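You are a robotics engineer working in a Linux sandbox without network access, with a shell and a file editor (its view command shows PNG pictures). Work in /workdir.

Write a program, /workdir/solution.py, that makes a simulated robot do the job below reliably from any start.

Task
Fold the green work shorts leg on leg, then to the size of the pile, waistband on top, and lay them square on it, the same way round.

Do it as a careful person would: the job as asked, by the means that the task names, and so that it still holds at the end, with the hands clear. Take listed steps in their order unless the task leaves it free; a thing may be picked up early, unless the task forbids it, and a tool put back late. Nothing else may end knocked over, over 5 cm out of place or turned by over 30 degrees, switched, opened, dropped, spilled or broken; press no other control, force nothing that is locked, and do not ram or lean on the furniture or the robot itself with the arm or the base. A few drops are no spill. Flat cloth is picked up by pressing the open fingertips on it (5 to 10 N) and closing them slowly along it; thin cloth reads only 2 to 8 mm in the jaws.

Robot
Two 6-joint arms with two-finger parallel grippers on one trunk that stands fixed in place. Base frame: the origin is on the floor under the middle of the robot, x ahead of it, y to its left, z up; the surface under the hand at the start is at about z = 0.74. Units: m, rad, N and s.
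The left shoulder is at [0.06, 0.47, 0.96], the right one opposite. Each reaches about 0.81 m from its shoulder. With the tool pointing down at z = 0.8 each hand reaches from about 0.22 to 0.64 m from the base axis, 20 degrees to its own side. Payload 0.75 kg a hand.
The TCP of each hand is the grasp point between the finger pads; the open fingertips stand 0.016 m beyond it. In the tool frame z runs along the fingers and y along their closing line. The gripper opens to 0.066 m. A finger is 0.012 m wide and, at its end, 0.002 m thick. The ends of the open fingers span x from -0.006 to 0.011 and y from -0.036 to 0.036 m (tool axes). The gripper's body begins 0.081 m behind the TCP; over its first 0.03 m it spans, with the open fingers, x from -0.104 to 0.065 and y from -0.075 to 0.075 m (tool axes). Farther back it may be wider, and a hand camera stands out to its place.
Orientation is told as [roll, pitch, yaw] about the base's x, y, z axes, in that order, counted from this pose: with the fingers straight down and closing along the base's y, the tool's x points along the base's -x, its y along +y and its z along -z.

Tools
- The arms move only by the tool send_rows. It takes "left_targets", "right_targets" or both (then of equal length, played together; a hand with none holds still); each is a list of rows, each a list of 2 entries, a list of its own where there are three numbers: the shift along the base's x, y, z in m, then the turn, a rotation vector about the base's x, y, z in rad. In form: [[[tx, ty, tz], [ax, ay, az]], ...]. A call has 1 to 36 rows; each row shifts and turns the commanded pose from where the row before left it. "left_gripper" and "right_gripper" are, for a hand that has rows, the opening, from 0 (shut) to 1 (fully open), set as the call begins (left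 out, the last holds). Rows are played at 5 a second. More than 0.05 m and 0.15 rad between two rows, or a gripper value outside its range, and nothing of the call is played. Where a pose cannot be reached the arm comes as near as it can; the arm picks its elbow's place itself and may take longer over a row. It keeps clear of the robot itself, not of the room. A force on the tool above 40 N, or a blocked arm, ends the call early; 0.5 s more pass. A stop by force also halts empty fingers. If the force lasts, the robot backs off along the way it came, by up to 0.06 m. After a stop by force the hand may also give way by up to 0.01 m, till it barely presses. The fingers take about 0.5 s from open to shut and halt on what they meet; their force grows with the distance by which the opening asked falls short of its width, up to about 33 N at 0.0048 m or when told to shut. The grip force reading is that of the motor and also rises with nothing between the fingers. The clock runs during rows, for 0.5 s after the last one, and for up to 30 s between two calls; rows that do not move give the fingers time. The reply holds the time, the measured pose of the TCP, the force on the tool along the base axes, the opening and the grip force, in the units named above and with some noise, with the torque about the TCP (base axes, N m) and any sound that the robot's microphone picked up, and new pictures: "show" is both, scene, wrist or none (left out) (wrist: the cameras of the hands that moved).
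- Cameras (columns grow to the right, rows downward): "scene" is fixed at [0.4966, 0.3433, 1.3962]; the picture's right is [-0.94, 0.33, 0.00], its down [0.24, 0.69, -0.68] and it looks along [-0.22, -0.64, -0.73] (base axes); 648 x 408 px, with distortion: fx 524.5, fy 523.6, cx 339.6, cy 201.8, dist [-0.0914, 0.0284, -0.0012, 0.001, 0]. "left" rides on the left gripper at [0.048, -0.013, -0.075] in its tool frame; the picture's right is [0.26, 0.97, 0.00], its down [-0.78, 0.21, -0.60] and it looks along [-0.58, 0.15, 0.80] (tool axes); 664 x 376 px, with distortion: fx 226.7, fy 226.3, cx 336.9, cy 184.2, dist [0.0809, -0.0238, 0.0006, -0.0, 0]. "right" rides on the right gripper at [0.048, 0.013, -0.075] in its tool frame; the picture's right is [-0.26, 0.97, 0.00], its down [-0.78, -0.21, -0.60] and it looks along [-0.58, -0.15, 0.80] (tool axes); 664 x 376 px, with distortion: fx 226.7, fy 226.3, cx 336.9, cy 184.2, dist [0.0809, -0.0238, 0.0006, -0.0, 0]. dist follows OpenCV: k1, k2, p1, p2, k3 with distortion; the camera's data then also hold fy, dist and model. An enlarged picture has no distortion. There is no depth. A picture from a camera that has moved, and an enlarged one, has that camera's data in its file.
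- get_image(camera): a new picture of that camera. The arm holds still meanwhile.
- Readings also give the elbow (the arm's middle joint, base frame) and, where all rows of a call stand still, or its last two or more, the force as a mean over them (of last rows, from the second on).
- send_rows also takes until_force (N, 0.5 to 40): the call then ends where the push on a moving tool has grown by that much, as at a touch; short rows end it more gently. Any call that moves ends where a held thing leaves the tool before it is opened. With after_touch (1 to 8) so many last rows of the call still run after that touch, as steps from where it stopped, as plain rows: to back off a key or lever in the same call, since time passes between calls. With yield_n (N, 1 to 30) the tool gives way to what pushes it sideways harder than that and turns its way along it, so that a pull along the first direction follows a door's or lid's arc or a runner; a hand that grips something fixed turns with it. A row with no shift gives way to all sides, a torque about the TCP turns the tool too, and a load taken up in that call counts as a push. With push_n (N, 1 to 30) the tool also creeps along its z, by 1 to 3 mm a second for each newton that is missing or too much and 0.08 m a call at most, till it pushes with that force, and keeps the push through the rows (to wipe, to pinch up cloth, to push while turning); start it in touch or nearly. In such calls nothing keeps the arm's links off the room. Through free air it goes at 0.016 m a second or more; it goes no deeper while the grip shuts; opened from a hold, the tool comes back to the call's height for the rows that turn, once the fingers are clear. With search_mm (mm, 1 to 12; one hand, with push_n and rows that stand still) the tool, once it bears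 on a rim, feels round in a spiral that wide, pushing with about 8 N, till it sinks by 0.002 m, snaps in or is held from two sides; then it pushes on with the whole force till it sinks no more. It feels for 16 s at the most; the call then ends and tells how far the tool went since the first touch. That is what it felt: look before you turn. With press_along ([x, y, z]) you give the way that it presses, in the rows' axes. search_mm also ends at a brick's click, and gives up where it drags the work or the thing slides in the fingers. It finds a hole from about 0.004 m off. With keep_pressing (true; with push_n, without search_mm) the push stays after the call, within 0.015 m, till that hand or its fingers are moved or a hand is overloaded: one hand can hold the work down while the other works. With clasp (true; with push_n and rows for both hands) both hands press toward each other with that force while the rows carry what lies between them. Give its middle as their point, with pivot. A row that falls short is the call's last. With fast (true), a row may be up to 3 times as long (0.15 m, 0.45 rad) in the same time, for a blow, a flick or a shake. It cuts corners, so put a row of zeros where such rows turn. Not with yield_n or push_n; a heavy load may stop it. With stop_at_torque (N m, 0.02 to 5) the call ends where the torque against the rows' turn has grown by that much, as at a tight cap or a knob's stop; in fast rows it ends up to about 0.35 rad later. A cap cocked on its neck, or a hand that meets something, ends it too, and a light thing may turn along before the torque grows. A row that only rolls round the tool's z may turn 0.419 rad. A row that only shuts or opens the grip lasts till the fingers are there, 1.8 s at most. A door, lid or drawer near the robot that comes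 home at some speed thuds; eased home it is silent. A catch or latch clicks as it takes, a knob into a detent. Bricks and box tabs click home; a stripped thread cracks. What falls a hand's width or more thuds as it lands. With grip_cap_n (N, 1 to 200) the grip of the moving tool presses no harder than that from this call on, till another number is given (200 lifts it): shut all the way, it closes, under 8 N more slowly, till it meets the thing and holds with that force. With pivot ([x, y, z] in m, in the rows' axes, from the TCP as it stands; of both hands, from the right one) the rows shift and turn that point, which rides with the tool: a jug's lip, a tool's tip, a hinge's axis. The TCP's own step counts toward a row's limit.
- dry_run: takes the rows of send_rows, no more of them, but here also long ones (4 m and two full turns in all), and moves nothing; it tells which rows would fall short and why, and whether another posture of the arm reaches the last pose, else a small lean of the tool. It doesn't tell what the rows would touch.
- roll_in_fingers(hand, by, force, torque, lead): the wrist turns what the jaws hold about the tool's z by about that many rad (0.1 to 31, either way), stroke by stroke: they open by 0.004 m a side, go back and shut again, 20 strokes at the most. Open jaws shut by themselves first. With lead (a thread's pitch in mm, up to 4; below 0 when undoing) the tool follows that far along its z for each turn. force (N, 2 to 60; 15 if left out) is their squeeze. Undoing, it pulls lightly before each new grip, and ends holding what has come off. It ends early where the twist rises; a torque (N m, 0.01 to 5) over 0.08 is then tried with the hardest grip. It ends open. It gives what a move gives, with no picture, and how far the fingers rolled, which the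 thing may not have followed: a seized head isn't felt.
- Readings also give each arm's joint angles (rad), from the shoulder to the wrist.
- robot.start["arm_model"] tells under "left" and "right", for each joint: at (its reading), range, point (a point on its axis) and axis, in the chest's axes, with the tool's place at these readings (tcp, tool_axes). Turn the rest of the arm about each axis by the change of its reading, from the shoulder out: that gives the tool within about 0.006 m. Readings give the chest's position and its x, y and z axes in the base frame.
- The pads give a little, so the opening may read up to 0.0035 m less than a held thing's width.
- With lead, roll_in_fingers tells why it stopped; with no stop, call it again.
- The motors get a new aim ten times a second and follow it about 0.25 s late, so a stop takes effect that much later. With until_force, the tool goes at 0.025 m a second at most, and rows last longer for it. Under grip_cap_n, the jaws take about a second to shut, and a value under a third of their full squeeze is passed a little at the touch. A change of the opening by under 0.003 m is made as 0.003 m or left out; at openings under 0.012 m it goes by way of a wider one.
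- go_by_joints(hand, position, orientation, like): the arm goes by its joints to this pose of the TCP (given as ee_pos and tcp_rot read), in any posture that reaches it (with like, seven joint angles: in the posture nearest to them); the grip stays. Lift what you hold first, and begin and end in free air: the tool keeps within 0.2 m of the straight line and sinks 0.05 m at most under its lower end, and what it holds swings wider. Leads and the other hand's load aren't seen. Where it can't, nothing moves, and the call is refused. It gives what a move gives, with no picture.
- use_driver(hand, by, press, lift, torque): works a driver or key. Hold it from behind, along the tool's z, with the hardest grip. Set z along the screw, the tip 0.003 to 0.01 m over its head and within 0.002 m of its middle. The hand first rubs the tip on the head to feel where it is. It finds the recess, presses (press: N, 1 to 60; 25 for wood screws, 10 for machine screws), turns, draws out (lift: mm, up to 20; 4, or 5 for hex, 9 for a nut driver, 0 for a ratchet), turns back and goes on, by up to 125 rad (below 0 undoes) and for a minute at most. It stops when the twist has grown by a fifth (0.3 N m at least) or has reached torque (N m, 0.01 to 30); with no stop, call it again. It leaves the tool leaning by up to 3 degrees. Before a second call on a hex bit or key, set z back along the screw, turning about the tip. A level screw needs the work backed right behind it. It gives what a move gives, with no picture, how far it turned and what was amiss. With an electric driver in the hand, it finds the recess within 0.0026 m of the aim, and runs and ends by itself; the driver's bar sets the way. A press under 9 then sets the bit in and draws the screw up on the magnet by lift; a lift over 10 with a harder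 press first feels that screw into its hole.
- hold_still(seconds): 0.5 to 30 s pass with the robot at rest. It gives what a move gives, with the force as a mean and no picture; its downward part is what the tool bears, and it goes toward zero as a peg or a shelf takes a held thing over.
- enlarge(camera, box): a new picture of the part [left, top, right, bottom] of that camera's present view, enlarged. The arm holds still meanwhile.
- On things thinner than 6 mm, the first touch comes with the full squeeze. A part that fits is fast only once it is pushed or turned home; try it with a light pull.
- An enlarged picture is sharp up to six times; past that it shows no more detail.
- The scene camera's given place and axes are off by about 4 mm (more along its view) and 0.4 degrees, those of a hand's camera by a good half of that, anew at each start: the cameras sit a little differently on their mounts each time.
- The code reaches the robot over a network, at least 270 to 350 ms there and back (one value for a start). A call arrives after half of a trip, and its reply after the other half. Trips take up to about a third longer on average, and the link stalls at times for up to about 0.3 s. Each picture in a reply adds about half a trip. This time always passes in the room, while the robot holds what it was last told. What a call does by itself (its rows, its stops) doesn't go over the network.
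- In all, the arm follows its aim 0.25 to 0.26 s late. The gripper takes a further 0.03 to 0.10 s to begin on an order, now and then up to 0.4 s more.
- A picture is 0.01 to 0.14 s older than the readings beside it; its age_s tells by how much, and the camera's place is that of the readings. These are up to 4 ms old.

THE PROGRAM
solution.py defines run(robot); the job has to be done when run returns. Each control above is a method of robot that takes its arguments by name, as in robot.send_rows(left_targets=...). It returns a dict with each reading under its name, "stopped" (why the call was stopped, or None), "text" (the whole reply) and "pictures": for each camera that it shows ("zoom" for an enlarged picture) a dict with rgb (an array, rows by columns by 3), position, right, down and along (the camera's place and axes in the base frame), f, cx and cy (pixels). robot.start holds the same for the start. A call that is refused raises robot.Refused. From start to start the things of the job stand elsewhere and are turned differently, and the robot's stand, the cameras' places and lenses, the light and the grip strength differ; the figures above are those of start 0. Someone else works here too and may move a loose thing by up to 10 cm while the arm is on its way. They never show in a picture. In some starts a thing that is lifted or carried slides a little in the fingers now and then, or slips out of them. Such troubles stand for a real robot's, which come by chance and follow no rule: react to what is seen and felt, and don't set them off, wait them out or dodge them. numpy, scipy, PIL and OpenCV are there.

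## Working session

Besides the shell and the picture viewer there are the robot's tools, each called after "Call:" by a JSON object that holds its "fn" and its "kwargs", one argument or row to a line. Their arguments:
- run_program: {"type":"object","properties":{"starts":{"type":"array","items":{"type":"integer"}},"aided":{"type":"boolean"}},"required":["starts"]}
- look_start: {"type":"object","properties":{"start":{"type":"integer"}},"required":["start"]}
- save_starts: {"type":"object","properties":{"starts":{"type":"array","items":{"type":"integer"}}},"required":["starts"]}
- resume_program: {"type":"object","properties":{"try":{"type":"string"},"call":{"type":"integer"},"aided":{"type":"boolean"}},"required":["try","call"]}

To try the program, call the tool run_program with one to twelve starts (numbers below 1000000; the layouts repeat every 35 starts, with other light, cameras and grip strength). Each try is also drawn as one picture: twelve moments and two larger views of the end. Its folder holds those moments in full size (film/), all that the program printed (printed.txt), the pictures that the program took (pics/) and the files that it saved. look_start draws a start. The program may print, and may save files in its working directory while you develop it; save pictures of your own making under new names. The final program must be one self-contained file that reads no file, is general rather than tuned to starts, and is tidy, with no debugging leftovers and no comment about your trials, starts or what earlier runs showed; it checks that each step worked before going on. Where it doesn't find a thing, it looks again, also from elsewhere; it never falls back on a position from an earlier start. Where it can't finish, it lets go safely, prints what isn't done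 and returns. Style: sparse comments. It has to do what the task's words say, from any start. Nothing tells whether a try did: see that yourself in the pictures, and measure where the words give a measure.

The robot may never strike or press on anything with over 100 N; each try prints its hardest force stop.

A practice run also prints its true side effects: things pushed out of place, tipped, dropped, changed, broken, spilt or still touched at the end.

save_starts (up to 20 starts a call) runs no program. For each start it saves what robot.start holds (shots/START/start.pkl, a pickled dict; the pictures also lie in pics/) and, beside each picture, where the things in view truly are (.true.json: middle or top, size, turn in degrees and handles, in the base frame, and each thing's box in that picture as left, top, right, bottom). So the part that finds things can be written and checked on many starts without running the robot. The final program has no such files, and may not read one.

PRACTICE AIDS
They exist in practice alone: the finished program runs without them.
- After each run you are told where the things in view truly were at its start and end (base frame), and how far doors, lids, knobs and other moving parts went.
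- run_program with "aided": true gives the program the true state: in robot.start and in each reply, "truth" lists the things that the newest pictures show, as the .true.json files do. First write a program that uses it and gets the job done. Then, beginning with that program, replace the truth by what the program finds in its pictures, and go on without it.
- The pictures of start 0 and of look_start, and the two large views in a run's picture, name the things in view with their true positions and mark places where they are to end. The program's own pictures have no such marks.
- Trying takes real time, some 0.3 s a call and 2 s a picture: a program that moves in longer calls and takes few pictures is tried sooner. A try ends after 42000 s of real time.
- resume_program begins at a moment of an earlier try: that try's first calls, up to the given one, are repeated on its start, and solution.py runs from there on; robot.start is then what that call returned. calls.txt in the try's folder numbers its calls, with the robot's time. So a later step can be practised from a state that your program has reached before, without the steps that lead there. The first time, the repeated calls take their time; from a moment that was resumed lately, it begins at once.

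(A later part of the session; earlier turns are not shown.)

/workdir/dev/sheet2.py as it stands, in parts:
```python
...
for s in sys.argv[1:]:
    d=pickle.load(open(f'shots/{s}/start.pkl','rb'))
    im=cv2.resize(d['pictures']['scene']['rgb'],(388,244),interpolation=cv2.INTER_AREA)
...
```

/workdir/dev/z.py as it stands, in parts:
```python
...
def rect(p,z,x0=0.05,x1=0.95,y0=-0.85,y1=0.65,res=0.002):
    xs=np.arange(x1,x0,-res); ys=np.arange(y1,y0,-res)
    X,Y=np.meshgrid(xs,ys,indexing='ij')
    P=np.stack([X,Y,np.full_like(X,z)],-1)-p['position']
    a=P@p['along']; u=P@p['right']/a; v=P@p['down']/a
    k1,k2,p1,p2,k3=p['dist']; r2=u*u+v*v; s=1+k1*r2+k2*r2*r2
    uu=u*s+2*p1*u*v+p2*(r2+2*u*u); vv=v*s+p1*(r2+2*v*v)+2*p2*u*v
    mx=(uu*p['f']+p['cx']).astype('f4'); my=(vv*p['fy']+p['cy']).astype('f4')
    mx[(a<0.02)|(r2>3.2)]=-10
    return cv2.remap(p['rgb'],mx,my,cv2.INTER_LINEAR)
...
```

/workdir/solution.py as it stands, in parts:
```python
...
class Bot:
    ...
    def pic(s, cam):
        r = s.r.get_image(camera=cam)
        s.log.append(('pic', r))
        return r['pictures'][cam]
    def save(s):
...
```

View /workdir/dev/o.png

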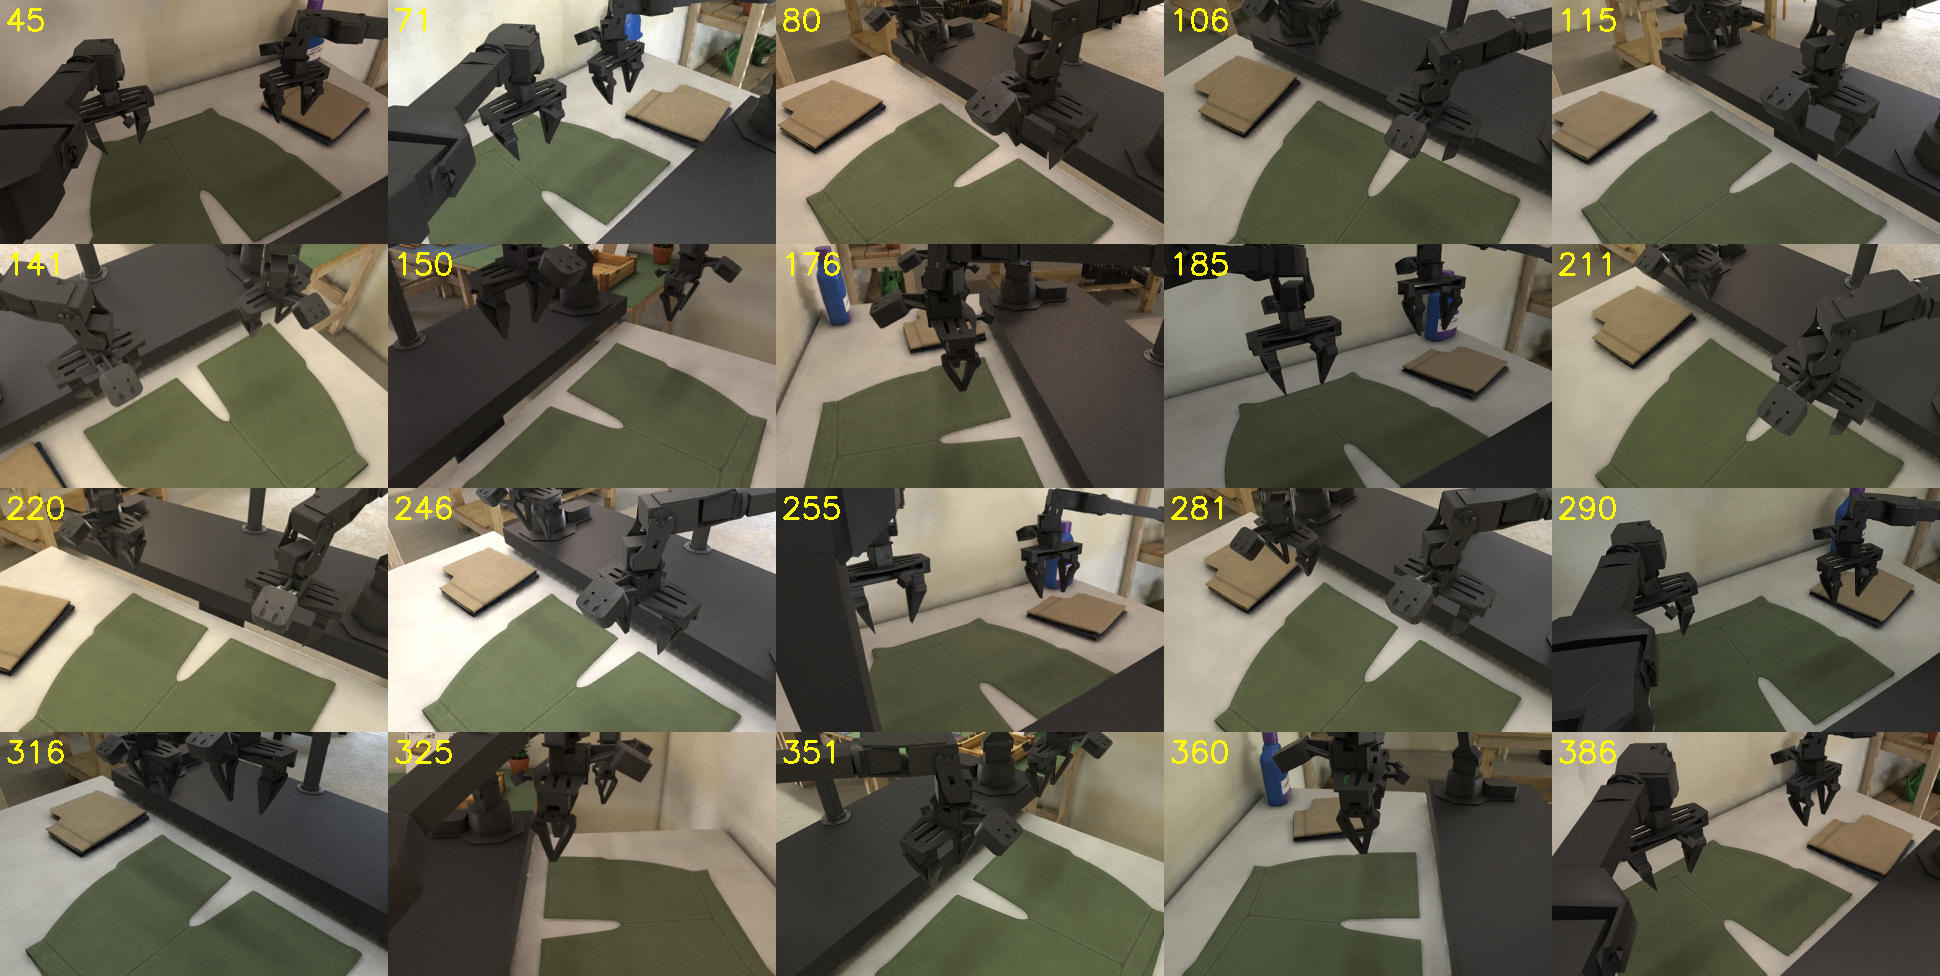

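```bash
cd /workdir; cat > dev/lib0.py <<'E'
import time, pickle
import numpy as np, cv2
from scipy.spatial.transform import Rotation as Rot, Slerp

R0 = np.diag([-1.0, 1.0, -1.0])
SH = {'left': np.array([0.06, 0.47, 0.96]), 'right': np.array([0.06, -0.47, 0.96])}
TIP = np.array([0.0025, 0, 0.016])
ZT = 0.742
D = np.radians
np.set_printoptions(precision=4, suppress=True, linewidth=200)

def rpy(v):
    return Rot.from_euler('xyz', v).as_matrix() @ R0

def ori(yaw=0.0, pitch=0.0, roll=0.0):
    """yaw about z; pitch>0 points the fingers along the yaw direction; roll>0 points them to its left"""
    return Rot.from_euler('ZXY', [yaw, roll, -pitch]).as_matrix() @ R0

def P(xy, z, R):
    return np.array([xy[0], xy[1], z]) - R @ TIP, R

def reach(h, pose):
    return np.linalg.norm(pose[0] - 0.2 * pose[1][:, 2] - SH[h])

def u(a):
    return np.array([np.cos(a), np.sin(a)])

class Bot:
    def __init__(s, robot):
        s.r = robot; s.last = robot.start; s.log = []
        s.cmd = {h: s.pose(h) for h in SH}
        s.t0 = time.time()
    def pose(s, h):
        return np.array(s.last[h + '_ee_pos']), rpy(s.last[h + '_tcp_rot'])
    def tip(s, h):
        p, R = s.pose(h)
        return p + R @ TIP
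    def rep(s, tag, hs=('left', 'right')):
        L = s.last
        print(f"[{len(s.log)} {tag}] t={L['t']} wall={time.time()-s.t0:.0f} stop={L['stopped']}")
        for h in hs:
            p, R = s.pose(h)
            print('   ', h, s.tip(h), 'err', (1000*(p - s.cmd[h][0])).round(1), np.degrees(Rot.from_matrix(R @ s.cmd[h][1].T).as_rotvec()).round(1), 'F', L[h + '_ft_force'], 'w', L[h + '_width'], L[h + '_grasp_force'], 'r %.3f' % reach(h, s.cmd[h]))
        extra = [l for l in L['text'].split('\n') if not l.startswith(('left_', 'right_', 't:', 'chest', 'left joints allow', 'right joints allow', 'pictures'))]
        if extra: print('    ', extra)
    def truth(s):
        for t in s.last.get('truth') or []:
            if 'own_corners' in t:
                print('    T', t['centre'], t['own_corners'], 'neck', t['neck'], 'top', t['top_z'], 'open', t['lies_open'], {k: v for k, v in t.items() if k not in ('name','centre','own_corners','neck','top_z','lies_open','box','corners')})
                return t
    def rows(s, paths, step=0.04, turn=0.12):
        n = max(len(p) for p in paths.values())
        out = {h: [] for h in paths}
        cur = {h: s.cmd[h] for h in paths}
        for i in range(n):
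            d = {}
            for h, p in paths.items():
                tp, tR = p[min(i, len(p) - 1)]
                tp = np.array(tp, float)
                d[h] = (tp - cur[h][0], Rot.from_matrix(tR @ cur[h][1].T).as_rotvec())
                cur[h] = (tp, tR)
            k = max(1, *[int(np.ceil(max(np.linalg.norm(a) / step, np.linalg.norm(b) / turn))) for a, b in d.values()])
            for h in paths:
                out[h] += [[(d[h][0] / k).tolist(), (d[h][1] / k).tolist()]] * k
        return out, cur
    def go(s, left=None, right=None, step=0.045, turn=0.14, grip=None, show='none', tag='go', **kw):
        paths = {h: (p if isinstance(p, list) else [p]) for h, p in (('left', left), ('right', right)) if p is not None}
        rows, cur = s.rows(paths, step, turn)
        n = len(next(iter(rows.values())))
        for i in range(0, n, 36):
            a = {h + '_targets': r[i:i + 36] for h, r in rows.items()}
            if grip is not None and i == 0:
                a.update({h + '_gripper': (grip[h] if isinstance(grip, dict) else grip) for h in rows})
            s.last = s.r.send_rows(show=show if i + 36 >= n else 'none', **a, **kw)
            s.log.append((tag, s.last))
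            if s.last['stopped']: break
        s.cmd.update(cur)
        s.rep(tag, list(paths))
        if s.last['stopped']:
            for h in paths: s.cmd[h] = s.pose(h)
        if show in ('both', 'scene'): s.truth()
        return s.last
    def still(s, hs, n=1, grip=None, show='none', tag='still', **kw):
        a = {h + '_targets': [[[0, 0, 0], [0, 0, 0]]] * n for h in hs}
        if grip is not None: a.update({h + '_gripper': grip for h in hs})
        s.last = s.r.send_rows(show=show, **a, **kw)
        s.log.append((tag, s.last))
        s.rep(tag, hs)
        if show in ('both', 'scene'): s.truth()
        return s.last
    def pic(s, cam):
        r = s.r.get_image(camera=cam)
        s.log.append(('pic', r))
        return r['pictures'][cam]
    def save(s):
        pickle.dump(s.log, open('log.pkl', 'wb'))
    def pinch(s, T, z=ZT, opening=1.0, force=7, show='none', close=True):
        s.go(**{h: [P(xy, z + 0.06, R), P(xy, z + 0.02, R)] for h, (xy, R) in T.items()}, grip=opening, tag='above')
        mv = {}
        for h, (xy, R) in T.items():
            e = np.array([xy[0], xy[1], z + 0.008]) - s.tip(h)
            mv[h] = (s.cmd[h][0] + e, R)
        s.go(**mv, tag='near')
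        z0 = {h: s.tip(h)[2] for h in T}
        s.still(list(T), 5, push_n=force, press_along=[0, 0, -1], tag='press', show=show)
        if close:
            s.still(list(T), 5, grip=0, push_n=force, press_along=[0, 0, -1], grip_cap_n=40, tag='close', show=show)
        for h in T:
            s.cmd[h] = (s.cmd[h][0] + [0, 0, s.tip(h)[2] - z0[h] - 0.004], s.cmd[h][1])

def variant(robot, table):
    p = robot.start['pictures']['scene']['position']
    return min(table, key=lambda k: np.linalg.norm(np.array(CAMS[k]) - p))
E
cat > dev/build.py <<'E'
import sys, pickle, glob, os
cams={int(os.path.basename(d)):[round(float(x),4) for x in pickle.load(open(d+'/start.pkl','rb'))['pictures']['scene']['position']] for d in glob.glob('shots/*')}
open('solution.py','w').write(''.join(open(f).read()+'\n' for f in sys.argv[1:])+'\nCAMS = '+repr(cams)+'\n')
E
cat > dev/e2.py <<'E'
def run(robot):
    b = Bot(robot)
    v = variant(robot, [1, 316, 246])
    try:
        t = b.truth()
        N = np.array(t['neck'][:2]); c = np.array(t['own_corners'])[:, :2]
        Q = (c[0] + c[1]) / 2
        ang = np.arctan2(*(N - Q)[::-1]); a = u(ang); l = u(ang + np.pi / 2)
        RW = ori(ang - D(15), D(43)); RH = ori(ang, 0)
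        W = N - 0.045 * a
        if v == 1:
            H = Q + 0.10 * a
        elif v == 246:
            H = Q + 0.205 * a
        else:
            A = Q + 0.03 * a - 0.055 * l
            b.pinch({'right': (A, RH)}, opening=0.7, show='both')
            b.go(right=[P(A, ZT + 0.01, RH), P(A + 0.06 * l, ZT + 0.01, RH), P(A + 0.06 * l, ZT - 0.005, RH)], step=0.02, show='both', tag='shift')
            b.still(['right'], 2, grip=0.7)
            b.go(right=P(A + 0.06 * l, ZT + 0.1, RH), show='both', tag='up')
            H = Q + 0.03 * a + 0.033 * l
        b.pinch({'left': (W, RW), 'right': (H, RH)}, show='both')
        b.go(left=P(W, ZT + 0.08, RW), right=P(H, ZT + 0.08, RH), step=0.02, show='both', tag='lift')
        b.go(left=P(W, ZT + 0.2, RW), right=P(H, ZT + 0.2, RH), step=0.03, show='both', tag='lift')
        L = np.linalg.norm(W - H)
        def both(M, g, zw, zh, roll=0.0):
            return P(M + u(g) * L / 2, zw, ori(g - D(15), D(43), roll)), P(M - u(g) * L / 2, zh, ori(g, 0, roll))
        M0 = (W + H) / 2
        g1 = D(45); M1 = np.array([0.53, 0.03])
        pl, pr = zip(*[both(M0 + (M1 - M0) * k, ang + (g1 - ang) * k, ZT + 0.2 + 0.06 * min(1, 2 * k), ZT + 0.2 + 0.14 * min(1, 2 * k)) for k in np.linspace(0.1, 1, 10)])
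        b.go(left=list(pl), right=list(pr), show='both', tag='turn')
        n = u(g1 + np.pi / 2)
        pl, pr = zip(*[both(M1 + n * 0.26 * k, g1, ZT + 0.02 + 0.24 * (1 - k), ZT + 0.02 + 0.32 * (1 - k), -D(30) * k) for k in np.linspace(0, 1, 17)[1:]])
        b.go(left=list(pl[:8]), right=list(pr[:8]), show='both', tag='lay')
        b.go(left=list(pl[8:]), right=list(pr[8:]), show='both', tag='lay')
        b.still(['left', 'right'], 2, grip=0.5)
        b.go(**{h: [(b.cmd[h][0] + np.r_[0.04 * n, 0.03], b.cmd[h][1]), (b.cmd[h][0] + np.r_[0.04 * n, 0.15], b.cmd[h][1])] for h in SH}, tag='off')
        b.go(left=P((0.35, 0.3), 1.1, ori(0, -0.3)), right=P((0.4, -0.2), 1.1, ori(0, -0.3)), grip=1, show='both', tag='away')
    finally:
        b.save()
E
python3 dev/build.py dev/lib0.py dev/e2.py; python3 -c "
exec(open('solution.py').read())
print(ori(0,0.5)[:,2], ori(0,0,0.5)[:,2])"
```

```text
[ 0.4794  0.     -0.8776] [ 0.      0.4794 -0.8776]
```

Call:
{"fn": "run_program", "kwargs": {
  "starts": [1,316,246],
  "aided": true
}}

```text
start 1: the program ran to its end; ended at 33 s after 12 calls; force stops 0; side effects: none; picture: runs/006_start1/film.png
truly, at the start (base frame, m): green work shorts middle [0.468, 0.079, 0.743], its own corners (two of the hem, then the upper outer ends) [[0.223, 0.39, 0.746], [0.238, -0.244, 0.746], [0.714, -0.114, 0.747], [0.704, 0.279, 0.751]], the middle of its top edge [0.71, 0.085, 0.742], 100% lying open; folded work shorts middle [0.356, -0.491, 0.764], turned -82.0 degrees
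truly, at the end (base frame, m): green work shorts middle [0.49, 0.144, 0.75], its own corners (two of the hem, then the upper outer ends) [[0.269, 0.37, 0.743], [0.419, -0.197, 0.742], [0.69, 0.205, 0.744], [0.655, 0.173, 0.749]], the middle of its top edge [0.542, 0.293, 0.745], 65% lying open; folded work shorts middle [0.356, -0.491, 0.764], turned -82.0 degrees; folded work shorts middle [0.338, -0.49, 0.748], turned -84.0 degrees
 -0.4] F [17.5, 19.8, 5.4] w 0.0 25.8 r 0.621
     ['left hand out of reach, approached as far as the arm can: row 10 (row 10: the arm is stretched; short by 0.005 m and 0.087 rad)']
    T [0.517, 0.112, 0.778] [[0.277, 0.37, 0.744], [0.386, -0.208, 0.743], [0.731, 0.12, 0.761], [0.694, 0.158, 0.741]] neck [0.68, 0.164, 0.914] top 0.935 open 0.73 {}
[8 lay] t=23.0 wall=595 stop=None
    left [0.5553 0.2392 0.7809] err [  -1.4   -0.2 -101.2] [ 1.8 -0.5 -7.1] F [8.6, -7.7, -7.4] w 0.0047 32.7 r 0.446
    right [ 0.3159 -0.0109  0.8358] err [ -3.6 -14.7 -86.2] [0.6 1.1 0.5] F [-8.0, -17.9, 0.8] w 0.0 25.4 r 0.586
    T [0.499, 0.129, 0.752] [[0.277, 0.37, 0.744], [0.397, -0.205, 0.743], [0.71, 0.163, 0.744], [0.677, 0.171, 0.748]] neck [0.583, 0.257, 0.783] top 0.804 open 0.68 {}
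[9 lay] t=25.4 wall=676 stop=None
    left [0.5262 0.2702 0.7514] err [ 62.1 -62.6 -10.1] [ 9.7  1.6 -6.8] F [8.2, -6.0, -1.5] w 0.0047 33.1 r 0.284
    right [0.2707 0.0353 0.754 ] err [ 44.5 -61.8  -7. ] [6.1 6.3 0.4] F [-6.5, -25.7, 3.7] w 0.0 25.4 r 0.650
     ['left hand out of reach, approached as far as the arm can: row 4 (row 4: joint 6 at its end (1 is at the shoulder); short by 0.023 m and 0.035 rad)']
    T [0.488, 0.145, 0.751] [[0.271, 0.37, 0.743], [0.419, -0.197, 0.743], [0.684, 0.203, 0.747], [0.653, 0.173, 0.753]] neck [0.551, 0.288, 0.753] top 0.799 open 0.64 {}
[10 still] t=27.9 wall=761 stop=None
    left [0.5265 0.2698 0.7526] err [ 62.4 -63.   -9. ] [ 9.7  1.4 -6.9] F [1.6, -1.0, 1.9] w 0.0328 0.0 r 0.284
    right [0.2706 0.036  0.7535] err [ 44.3 -61.1  -7.5] [6.1 6.2 0.4] F [-2.6, -11.5, 2.3] w 0.033 0.2 r 0.650
[11 off] t=29.0 wall=790 stop=None
    left [0.5091 0.2875 0.7585] err [  73.5  -73.9 -152.8] [10.6  2.7 -6.6] F [5.9, -5.8, -8.0] w 0.0328 0.0 r 0.255
    right [0.263  0.0433 0.762 ] err [  64.9  -82.  -149. ] [6.  6.1 0.5] F [-5.7, -27.8, 2.5] w 0.033 0.1 r 0.689
     ["right hand out of reach, approached as far as the arm can: row 1 (row 1: the arm would meet the robot's body; short by 0.011 m and 0.0 rad)"]
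[12 away] t=32.0 wall=829 stop=None
    left [0.4259 0.2309 0.9567] err [  75.9  -70.  -143.3] [ -1.7   0.3 -10.7] F [-12.9, 7.8, -3.2] w 0.0658 0.0 r 0.525
    right [ 0.4628 -0.2738  0.9501] err [  62.7  -76.1 -150. ] [ 7.7 -0.2 -2.9] F [-14.7, -4.7, -5.1] w 0.066 0.1 r 0.598
    T [0.49, 0.144, 0.75] [[0.269, 0.37, 0.743], [0.419, -0.197, 0.742], [0.69, 0.205, 0.744], [0.655, 0.173, 0.749]] neck [0.542, 0.293, 0.745] top 0.797 open 0.65 {}

start 316: the program ran to its end; ended at 49 s after 19 calls; force stops 0; side effects: none; picture: runs/006_start316/film.png
truly, at the start (base frame, m): green work shorts middle [0.468, 0.079, 0.743], its own corners (two of the hem, then the upper outer ends) [[0.223, 0.39, 0.746], [0.238, -0.244, 0.746], [0.714, -0.114, 0.747], [0.704, 0.279, 0.751]], the middle of its top edge [0.71, 0.085, 0.742], 100% lying open; folded work shorts middle [0.356, -0.491, 0.764], turned -82.0 degrees; folded work shorts middle [0.338, -0.49, 0.748], turned -84.0 degrees
truly, at the end (base frame, m): green work shorts middle [0.494, 0.165, 0.75], its own corners (two of the hem, then the upper outer ends) [[0.261, 0.37, 0.743], [0.399, -0.154, 0.752], [0.699, 0.22, 0.744], [0.664, 0.188, 0.752]], the middle of its top edge [0.554, 0.319, 0.745], 62% lying open; folded work shorts middle [0.356, -0.491, 0.764], turned -82.0 degrees; folded work shorts middle [0.338, -0.49, 0.748], turned -84.0 degrees
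3, 14.7, 3.1] w 0.0 26.1 r 0.592
    T [0.522, 0.136, 0.778] [[0.274, 0.371, 0.744], [0.373, -0.156, 0.754], [0.756, 0.137, 0.763], [0.706, 0.178, 0.743]] neck [0.695, 0.19, 0.912] top 0.931 open 0.68 {}
[15 lay] t=39.9 wall=982 stop=None
    left [0.5729 0.2633 0.7795] err [  -8.8   -1.6 -102.5] [ 1.3 -0.  -4.8] F [9.6, -7.3, -7.2] w 0.005 20.5 r 0.452
    right [ 0.2918 -0.0416  0.848 ] err [ -2.5 -20.2 -74. ] [0.9 1.2 0.4] F [-5.7, -14.1, 1.0] w 0.0 25.8 r 0.555
    T [0.505, 0.15, 0.752] [[0.274, 0.371, 0.744], [0.379, -0.157, 0.753], [0.722, 0.18, 0.743], [0.688, 0.182, 0.751]] neck [0.6, 0.28, 0.782] top 0.801 open 0.65 {}
[16 lay] t=42.0 wall=1033 stop=None
    left [0.5429 0.2941 0.751 ] err [ 53.7 -64.3 -10.4] [ 9.   2.3 -4.6] F [9.2, -6.7, -0.5] w 0.0052 21.7 r 0.294
    right [0.249  0.0027 0.7726] err [ 48.1 -69.3  11.7] [6.6 6.7 0.3] F [-4.7, -20.2, 2.6] w 0.0 25.6 r 0.622
     ['left hand out of reach, approached as far as the arm can: row 4 (row 4: joint 6 at its end (1 is at the shoulder); short by 0.019 m and 0.035 rad)', "right hand out of reach, approached as far as the arm can: row 4 (row 4: the arm would meet the robot's body; short by 0.009 m and 0.017 rad)"]
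    T [0.494, 0.165, 0.751] [[0.265, 0.37, 0.743], [0.398, -0.154, 0.752], [0.693, 0.215, 0.747], [0.663, 0.186, 0.759]] neck [0.567, 0.311, 0.753] top 0.795 open 0.61 {}
[17 still] t=44.8 wall=1096 stop=None
    left [0.5436 0.2936 0.7521] err [ 54.4 -64.8  -9.4] [ 9.3  2.1 -4.9] F [-1.9, 1.4, 1.7] w 0.0329 0.0 r 0.294
    right [0.2494 0.0038 0.7723] err [ 48.4 -68.2  11.4] [6.8 6.5 0.3] F [-1.9, -4.3, 3.3] w 0.0329 0.1 r 0.622
[18 off] t=45.9 wall=1120 stop=None
    left [0.5253 0.3143 0.7552] err [  64.8  -72.6 -155.9] [10.2  3.9 -4.6] F [7.1, -3.3, -10.3] w 0.0331 0.1 r 0.267
    right [0.2405 0.0133 0.7838] err [  67.8  -87.  -127.1] [6.8 6.4 0.4] F [-3.9, -20.5, 2.3] w 0.0329 0.1 r 0.663
     ["right hand out of reach, approached as far as the arm can: row 1 (row 1: the arm would meet the robot's body; short by 0.006 m and 0.0 rad)"]
[19 away] t=48.8 wall=1152 stop=None
    left [0.4174 0.2303 0.9555] err [  67.4  -70.9 -144.5] [ 0.1  0.2 -9.5] F [-11.3, 7.8, -3.4] w 0.0661 0.1 r 0.525
    right [ 0.4641 -0.2784  0.9717] err [  63.9  -80.9 -128.4] [ 8.7 -0.6 -2.6] F [-16.7, -5.9, -5.1] w 0.0661 0.1 r 0.598
    T [0.494, 0.165, 0.75] [[0.261, 0.37, 0.743], [0.399, -0.154, 0.752], [0.699, 0.22, 0.744], [0.664, 0.188, 0.752]] neck [0.554, 0.319, 0.745] top 0.792 open 0.62 {}

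start 246: the program ran to its end; ended at 25 s after 12 calls; force stops 0; side effects: none; picture: runs/006_start246/film.png
truly, at the start (base frame, m): green work shorts middle [0.468, 0.079, 0.743], its own corners (two of the hem, then the upper outer ends) [[0.223, 0.39, 0.746], [0.238, -0.244, 0.746], [0.714, -0.113, 0.747], [0.704, 0.279, 0.751]], the middle of its top edge [0.71, 0.085, 0.742], 100% lying open; folded work shorts middle [0.356, -0.491, 0.764], turned -82.0 degrees
truly, at the end (base frame, m): green work shorts middle [0.468, 0.079, 0.743], its own corners (two of the hem, then the upper outer ends) [[0.223, 0.39, 0.746], [0.238, -0.244, 0.746], [0.714, -0.113, 0.747], [0.704, 0.279, 0.751]], the middle of its top edge [0.71, 0.085, 0.742], 100% lying open
2] top 0.759 open 1.0 {}
[8 lay] t=17.5 wall=55 stop=None
    left [0.4676 0.2383 0.8511] err [-50.1  40.7 -30.3] [  1.6   3.1 -37.3] F [9.1, -7.1, -4.6] w 0.0 25.2 r 0.443
    right [0.2847 0.0453 0.8679] err [-71.5   3.  -53.7] [  7.8  -7.7 -40.8] F [-9.0, -27.9, -3.4] w 0.0 26.4 r 0.633
    T [0.468, 0.079, 0.743] [[0.223, 0.39, 0.746], [0.238, -0.244, 0.746], [0.714, -0.113, 0.747], [0.704, 0.279, 0.751]] neck [0.71, 0.085, 0.742] top 0.759 open 1.0 {}
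[9 lay] t=19.7 wall=63 stop=None
    left [0.4496 0.2537 0.8336] err [ 25.1 -38.1  73.1] [ 15.2   3.7 -37.3] F [5.9, -4.3, -1.4] w 0.0 25.6 r 0.276
    right [0.2669 0.061  0.8368] err [  4.6 -75.5  76.6] [ 20.5  -4.3 -38.4] F [-1.5, -8.9, 1.8] w 0.0 25.9 r 0.693
     ['left hand out of reach, approached as far as the arm can: row 2 (row 2: joint 6 at its end (1 is at the shoulder); short by 0.012 m and 0.017 rad)', 'right hand out of reach, approached as far as the arm can: row 2 (row 2: joint 2 at its end (1 is at the shoulder); short by 0.011 m and 0.017 rad)']
    T [0.468, 0.079, 0.743] [[0.223, 0.39, 0.746], [0.238, -0.244, 0.746], [0.714, -0.113, 0.747], [0.704, 0.279, 0.751]] neck [0.71, 0.085, 0.742] top 0.759 open 1.0 {}
[10 still] t=22.1 wall=69 stop=None
    left [0.4494 0.2544 0.8333] err [ 24.9 -37.4  72.8] [ 15.2   3.7 -37.1] F [0.8, 0.1, 0.9] w 0.033 0.0 r 0.276
    right [0.2668 0.0613 0.8367] err [  4.5 -75.2  76.5] [ 20.5  -4.3 -38.4] F [-1.2, -5.1, 2.1] w 0.033 0.0 r 0.693
[11 off] t=23.2 wall=72 stop=None
    left [0.435  0.2674 0.8453] err [ 38.7 -52.8 -65.2] [ 15.4   3.7 -37.1] F [6.8, -4.9, -6.9] w 0.033 0.0 r 0.246
    right [0.2656 0.0615 0.8367] err [  31.6 -103.3  -73.5] [ 20.5  -4.3 -38.4] F [-1.1, -6.3, 2.3] w 0.033 0.1 r 0.730
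     ['right hand out of reach, approached as far as the arm can: row 1 (row 1: joint 2 at its end (1 is at the shoulder); short by 0.022 m and 0.0 rad)']
[12 away] t=24.5 wall=78 stop=None
    left [0.4268 0.2698 0.852 ] err [  62.5  -25.5 -248.8] [-17.5 -53.6  -0.9] F [-1.3, -4.7, -3.9] w 0.066 0.0 r 0.525
    right [0.2797 0.026  0.8383] err [-127.5  229.6 -260.4] [-13.2 -26.4   0.5] F [9.1, 27.3, -0.7] w 0.066 0.1 r 0.598
     ["left hand out of reach, approached as far as the arm can: row 1 (row 1: the arm can't take that pose from this posture; short by 0.008 m and 0.052 rad)"]
    T [0.468, 0.079, 0.743] [[0.223, 0.39, 0.746], [0.238, -0.244, 0.746], [0.714, -0.113, 0.747], [0.704, 0.279, 0.751]] neck [0.71, 0.085, 0.742] top 0.759 open 1.0 {}
```

```bash
cd /workdir; head -32 runs/006_start1/printed.txt | cut -c1-260; echo ------; head -50 runs/006_start316/printed.txt | cut -c1-260; echo -----; head -22 runs/006_start246/printed.txt | cut -c1-260; ls -la --time-style=full-iso runs/006_start*/printed.txt
```

```text
    T [0.468, 0.079, 0.743] [[0.223, 0.39, 0.746], [0.238, -0.244, 0.746], [0.714, -0.114, 0.747], [0.704, 0.279, 0.751]] neck [0.71, 0.085, 0.742] top 0.759 open 1.0 {}
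[1 above] t=2.7 wall=8 stop=None
    left [0.6564 0.0883 0.7969] err [-8.3  4.5 35.1] [ 0.1  1.2 -0.3] F [-14.6, 10.6, 3.5] w 0.066 0.0 r 0.583
    right [0.3304 0.0679 0.8085] err [-0.2 -7.7 46.5] [ 0.3 -0.3 -0.1] F [-5.7, -12.7, 3.6] w 0.066 0.1 r 0.610
     ['right hand out of reach, approached as far as the arm can: row 10 (row 10: joint 2 at its end (1 is at the shoulder); short by 0.005 m and 0.0 rad)']
[2 near] t=4.0 wall=14 stop=None
    left [0.6669 0.0839 0.7513] err [-6.5  4.6 36.3] [ 0.1  0.9 -0.4] F [-16.4, 13.0, 5.6] w 0.066 0.1 r 0.598
    right [0.3298 0.0698 0.773 ] err [ -0.9 -13.4  69.5] [ 0.4 -0.3 -0.1] F [5.6, 9.0, 1.2] w 0.066 0.0 r 0.618
     ['right hand out of reach, approached as far as the arm can: row 2 (row 2: joint 2 at its end (1 is at the shoulder); short by 0.03 m and 0.0 rad)']
[3 press] t=5.7 wall=52 stop=None
    left [0.6695 0.0826 0.7478] err [-4.1  3.4 32.7] [-0.3  0.1 -0.5] F [-2.6, 0.7, 5.3] w 0.066 0.1 r 0.598
    right [0.3284 0.0684 0.7581] err [ -2.2 -14.7  54.6] [ 0.2 -0.2 -0.1] F [6.3, 13.4, 1.0] w 0.066 0.1 r 0.618
     ['left hand out of reach, approached as far as the arm can: row 4 (row 4: joint 2 at its end (1 is at the shoulder); short by 0.0 m and 0.0 rad)']
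    T [0.468, 0.079, 0.742] [[0.223, 0.39, 0.745], [0.238, -0.244, 0.745], [0.714, -0.114, 0.746], [0.705, 0.279, 0.75]] neck [0.71, 0.084, 0.742] top 0.757 open 1.0 {}
[4 close] t=12.3 wall=272 stop=None
    left [0.6709 0.0817 0.7473] err [-2.9  2.6 32. ] [-0.7 -0.9 -0.8] F [4.5, -4.3, 6.6] w 0.0047 33.1 r 0.598
    right [0.3271 0.066  0.7365] err [ -3.5 -17.1  33. ] [ 0.1 -0.2 -0.1] F [6.2, 12.0, 0.8] w 0.0 25.8 r 0.618
     ['left hand out of reach, approached as far as the arm can: row 2 (row 2: joint 2 at its end (1 is at the shoulder); short by 0.0 m and 0.0 rad)', 'right hand out of reach, approached as far as the arm can: row 2 (row 2: joint 2 at its end (1 is at the sh
    T [0.479, 0.081, 0.743] [[0.238, 0.39, 0.744], [0.264, -0.242, 0.744], [0.73, -0.083, 0.746], [0.713, 0.253, 0.751]] neck [0.705, 0.079, 0.751] top 0.77 open 0.97 {}
[5 lift] t=14.8 wall=356 stop=None
    left [0.6594 0.0895 0.7948] err [ -5.1   5.5 -26.9] [ 0.7  2.1 -0.4] F [19.1, -15.1, -6.8] w 0.0047 33.3 r 0.582
    right [0.324  0.061  0.8193] err [ -6.4 -14.1  -2.7] [-1.4  0.5  0. ] F [-2.0, -2.3, -6.8] w 0.0 26.0 r 0.615
     ['right hand out of reach, approached as far as the arm can: row 6 (row 6: the arm is stretched; short by 0.02 m and 0.0 rad)']
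    T [0.478, 0.085, 0.748] [[0.237, 0.39, 0.744], [0.274, -0.244, 0.743], [0.732, -0.059, 0.746], [0.711, 0.247, 0.75]] neck [0.694, 0.087, 0.795] top 0.816 open 0.95 {}
[6 lift] t=16.5 wall=409 stop=None
    left [0.659  0.0903 0.8186] err [  -5.4    6.2 -122.9] [ 1.2  2.8 -0.3] F [-0.5, 0.7, -7.9] w 0.0047 32.9 r 0.599
    right [0.3236 0.0605 0.8295] err [  -6.8  -14.6 -112.5] [-1.4  0.5  0. ] F [-2.4, -2.3, -6.1] w 0.0 25.9 r 0.641
     ['right hand out of reach, approached as far as the arm can: row 1 (row 1: the arm is stretched; short by 0.021 m and 0.0 rad)']
    T [0.481, 0.087, 0.753] [[0.242, 0.391, 0.744], [0.285, -0.242, 0.744], [0.737, -0.044, 0.745], [0.71, 0.235, 0.748]] neck [0.694, 0.088, 0.819] top 0.84 open 0.93 {}
[7 turn] t=19.9 wall=516 stop=None
    left [0.6524 0.1437 0.9103] err [  3.5  -3.5 -91.7] [-0.2  0.2 -7.9] F [0.3, -1.5, -0.4] w 0.0047 33.0 r 0.640
    right [ 0.4087 -0.095   0.9775] err [  -2.4   -6.7 -104.6] [-0.3  2.1 -0.4] F [17.5, 19.8, 5.4] w 0.0 25.8 r 0.621
------
    T [0.468, 0.079, 0.743] [[0.223, 0.39, 0.746], [0.238, -0.244, 0.746], [0.714, -0.114, 0.747], [0.704, 0.279, 0.751]] neck [0.71, 0.085, 0.742] top 0.759 open 1.0 {}
[1 above] t=1.9 wall=4 stop=None
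    right [0.2618 0.0155 0.7711] err [-0.2 -3.3  9.1] [ 0.4 -0.5  0.2] F [-0.1, 0.2, 3.7] w 0.0461 0.0 r 0.530
[2 near] t=2.9 wall=9 stop=None
    right [0.2612 0.0138 0.7451] err [-0.8 -8.2  4.2] [-0.2 -0.2  0.2] F [-5.5, -15.7, 4.1] w 0.0461 0.1 r 0.533
[3 press] t=4.8 wall=43 stop=None
    right [0.2628 0.0177 0.7391] err [ 0.7 -4.5 -1.8] [ 0.5 -0.6  0.2] F [-5.7, -14.1, 11.8] w 0.0459 0.1 r 0.533
    T [0.468, 0.079, 0.742] [[0.223, 0.39, 0.745], [0.236, -0.241, 0.745], [0.714, -0.114, 0.746], [0.704, 0.279, 0.75]] neck [0.71, 0.085, 0.742] top 0.758 open 1.0 {}
[4 close] t=11.7 wall=318 stop=None
    right [0.264  0.0207 0.7391] err [ 1.8 -1.6 -1.8] [ 1.  -0.9  0.1] F [1.7, 0.2, 11.2] w 0.0047 11.2 r 0.533
    T [0.466, 0.083, 0.743] [[0.223, 0.391, 0.744], [0.225, -0.213, 0.75], [0.708, -0.115, 0.746], [0.705, 0.28, 0.75]] neck [0.709, 0.084, 0.742] top 0.758 open 1.0 {}
[5 shift] t=14.1 wall=414 stop=None
    right [0.2619 0.0732 0.739 ] err [ 1.3 -5.6  2. ] [ 0.1 -0.6 -0.1] F [-9.2, -24.7, 6.5] w 0.0045 11.2 r 0.585
    T [0.46, 0.096, 0.743] [[0.223, 0.391, 0.744], [0.198, -0.152, 0.756], [0.688, -0.116, 0.746], [0.704, 0.278, 0.75]] neck [0.707, 0.082, 0.742] top 0.763 open 0.97 {}
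[6 still] t=15.8 wall=474 stop=None
    right [0.2624 0.0743 0.7385] err [ 1.8 -4.5  1.5] [ 0.3 -0.6 -0.1] F [-2.3, -8.4, 4.8] w 0.0455 0.2 r 0.585
[7 up] t=17.2 wall=512 stop=None
    right [0.2589 0.0685 0.8115] err [ -1.4  -9.6 -30.5] [-2.5  0.5 -0.1] F [-1.1, -3.1, -6.5] w 0.0457 0.0 r 0.593
    T [0.46, 0.094, 0.743] [[0.223, 0.391, 0.744], [0.199, -0.162, 0.752], [0.689, -0.116, 0.745], [0.704, 0.278, 0.75]] neck [0.706, 0.082, 0.742] top 0.758 open 0.99 {}
[8 above] t=20.2 wall=519 stop=None
    left [0.6538 0.0878 0.7994] err [-10.9   4.   37.6] [-0.1  1.2 -0.4] F [-14.8, 10.3, 3.4] w 0.0661 0.1 r 0.583
    right [0.2611 0.0983 0.8035] err [ 1.2 -8.5 41.5] [ 0.2 -0.6  0. ] F [-3.7, -13.7, 1.0] w 0.0659 0.1 r 0.611
     ['right hand out of reach, approached as far as the arm can: row 9 (row 9: joint 2 at its end (1 is at the shoulder); short by 0.006 m and 0.0 rad)']
[9 near] t=21.4 wall=525 stop=None
    left [0.6668 0.0832 0.7485] err [-9.2  3.4 36. ] [-0.2  1.  -0.6] F [-16.7, 12.2, 5.8] w 0.0661 0.2 r 0.600
    right [0.2593 0.1016 0.7798] err [  0.8 -13.7  71.3] [ 0.7 -0.7 -0.1] F [3.0, 5.4, 4.6] w 0.0659 0.1 r 0.620
     ['right hand out of reach, approached as far as the arm can: row 2 (row 2: joint 2 at its end (1 is at the shoulder); short by 0.027 m and 0.0 rad)']
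[10 press] t=22.8 wall=557 stop=None
    left [0.6694 0.0816 0.7477] err [-6.8  1.9 35.1] [-0.6  0.2 -0.7] F [2.1, -2.8, 3.9] w 0.0661 0.0 r 0.600
    right [0.2585 0.1002 0.768 ] err [  0.  -15.   59.5] [ 0.3 -0.6  0.1] F [-3.1, -9.5, 3.8] w 0.0659 0.1 r 0.620
     ['left hand out of reach, approached as far as the arm can: row 3 (row 3: joint 2 at its end (1 is at the shoulder); short by 0.0 m and 0.0 rad)']
    T [0.46, 0.094, 0.743] [[0.223, 0.391, 0.744], [0.199, -0.162, 0.752], [0.689, -0.116, 0.745], [0.705, 0.278, 0.75]] neck [0.707, 0.082, 0.742] top 0.758 open 0.99 {}
[11 close] t=29.4 wall=745 stop=None
    left [0.671  0.0809 0.7478] err [-5.4  1.3 35. ] [-1. -1. -1.] F [2.2, -2.9, 6.5] w 0.0054 21.9 r 0.600
    right [0.2569 0.0961 0.7381] err [ -1.5 -19.   29.6] [ 0.  -0.5  0.1] F [6.3, 16.6, 1.3] w 0.0 25.7 r 0.620
     ['left hand out of reach, approached as far as the arm can: row 2 (row 2: joint 2 at its end (1 is at the shoulder); short by 0.0 m and 0.0 rad)', 'right hand out of reach, approached as far as the arm can: row 2 (row 2: joint 2 at its end (1 is at the sh
    T [0.47, 0.094, 0.744] [[0.24, 0.393, 0.744], [0.22, -0.17, 0.753], [0.706, -0.091, 0.745], [0.71, 0.247, 0.753]] neck [0.704, 0.077, 0.752] top 0.77 open 0.94 {}
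[12 lift] t=31.9 wall=820 stop=None
    left [0.6569 0.0901 0.7944] err [ -7.7   6.1 -27.3] [ 0.8  1.8 -0.3] F [15.2, -11.9, -7.7] w 0.005 21.6 r 0.582
    right [0.2546 0.0894 0.8265] err [ -5.  -16.8   4.5] [-1.8  0.2  0.1] F [-1.6, -1.9, -5.0] w 0.0 26.1 r 0.616
     ['right hand out of reach, approached as far as the arm can: row 6 (row 6: the arm is stretched; short by 0.011 m and 0.0 rad)']
    T [0.468, 0.098, 0.748] [[0.239, 0.393, 0.743], [0.228, -0.175, 0.753], [0.708, -0.065, 0.746], [0.707, 0.24, 0.753]] neck [0.69, 0.087, 0.796] top 0.815 open 0.91 {}
[13 lift] t=33.4 wall=851 stop=None
    left [0.6544 0.0906 0.8177] err [ -10.     6.5 -123.9] [ 1.3  2.5 -0.3] F [-0.4, -0.3, -7.0] w 0.005 21.3 r 0.599
    right [0.2547 0.089  0.8383] err [  -5.   -17.4 -103.7] [-1.4 -0.   0.1] F [2.2, 7.1, -4.1] w 0.0 25.6 r 0.642
     ['right hand out of reach, approached as far as the arm can: row 1 (row 1: the arm is stretched; short by 0.021 m and 0.0 rad)']
    T [0.468, 0.1, 0.753] [[0.24, 0.393, 0.743], [0.234, -0.176, 0.753], [0.71, -0.051, 0.745], [0.706, 0.232, 0.75]] neck [0.688, 0.088, 0.819] top 0.838 open 0.9 {}
[14 turn] t=36.9 wall=917 stop=None
    left [0.6684 0.1714 0.9087] err [ -5.5  -1.2 -93.2] [-0.2  0.4 -6.1] F [2.0, -0.4, 1.0] w 0.005 21.4 r 0.644
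    right [ 0.3849 -0.1245  0.9906] err [ -1.  -10.9 -91.5] [-0.1  2.  -0.1] F [13.3, 14.7, 3.1] w 0.0 26.1 r 0.592
-----
    T [0.468, 0.079, 0.743] [[0.223, 0.39, 0.746], [0.238, -0.244, 0.746], [0.714, -0.113, 0.747], [0.704, 0.279, 0.751]] neck [0.71, 0.085, 0.742] top 0.759 open 1.0 {}
[1 above] t=2.1 wall=4 stop=None
    left [0.5962 0.1255 0.8417] err [-66.1  40.9  81.2] [ 1.5 11.4  2.8] F [-12.5, 9.7, 1.1] w 0.066 0.0 r 0.583
    right [0.4037 0.0094 0.8706] err [-31.7 -68.7 108.6] [-0.2  0.1 -0.6] F [-4.2, -6.1, 1.1] w 0.066 0.1 r 0.666
     ['right hand out of reach, approached as far as the arm can: row 6 (row 6: the arm is stretched; short by 0.024 m and 0.0 rad)']
[2 near] t=3.2 wall=6 stop=None
    left [0.6138 0.1137 0.8207] err [-117.4   70.7  151.8] [ 1.4 11.   3. ] F [-14.1, 11.8, 1.9] w 0.066 0.1 r 0.675
    right [0.4038 0.0098 0.8709] err [ -63.4 -137.   229.5] [-0.1  0.1 -0.6] F [-1.2, -3.2, 2.2] w 0.066 0.1 r 0.748
     ['right hand out of reach, approached as far as the arm can: row 1 (row 1: the arm is stretched; short by 0.032 m and 0.0 rad)']
[3 press] t=4.7 wall=11 stop=None
    left [0.6149 0.1124 0.8136] err [-116.3   69.4  144.7] [ 1.4 10.9  2.8] F [-5.6, 4.5, 4.0] w 0.066 0.0 r 0.675
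    right [0.4034 0.0101 0.8585] err [ -63.7 -136.6  217.1] [-0.5  0.4 -0.4] F [2.5, 3.4, 2.4] w 0.066 0.1 r 0.748
     ['right hand out of reach, approached as far as the arm can: row 3 (row 3: joint 2 at its end (1 is at the shoulder); short by 0.0 m and 0.0 rad)']
    T [0.468, 0.079, 0.743] [[0.223, 0.39, 0.746], [0.238, -0.244, 0.746], [0.714, -0.113, 0.747], [0.704, 0.279, 0.751]] neck [0.71, 0.085, 0.742] top 0.759 open 1.0 {}
[4 close] t=7.6 wall=20 stop=None
    left [0.6158 0.1115 0.8017] err [-115.5   68.6  132.7] [ 0.9 10.7  2.9] F [2.3, -2.1, 3.9] w 0.0 26.1 r 0.675
    right [0.4008 0.008  0.8229] err [ -66.  -138.4  181.4] [-1.8  1.3 -0.4] F [16.8, 24.6, -2.9] w 0.0 25.9 r 0.748
    T [0.468, 0.079, 0.743] [[0.223, 0.39, 0.746], [0.238, -0.244, 0.746], [0.714, -0.113, 0.747], [0.704, 0.279, 0.751]] neck [0.71, 0.085, 0.742] top 0.759 open 1.0 {}
[5 lift] t=11.1 wall=31 stop=None
    left [0.5635 0.1427 0.913 ] err [-98.6  57.9  92.6] [ 2.  12.   3.3] F [13.1, -9.9, -0.9] w 0.0 26.0 r 0.582
    right [ 0.3803 -0.0367  1.0172] err [ -55.1 -114.8  195.2] [-0.1  0.1 -0.5] F [-5.2, -5.4, -1.1] w 0.0 25.8 r 0.670
     ['right hand out of reach, approached as far as the arm can: row 10 (row 10: the arm is stretched; short by 0.009 m and 0.0 rad)']
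-rw-r--r-- 1 agent agent 6166 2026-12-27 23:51:48.348440120 +0000 runs/006_start1/printed.txt
-rw-r--r-- 1 agent agent 6172 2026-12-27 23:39:15.428412602 +0000 runs/006_start246/printed.txt
-rw-r--r-- 1 agent agent 7897 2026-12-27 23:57:11.064451915 +0000 runs/006_start316/printed.txt
```

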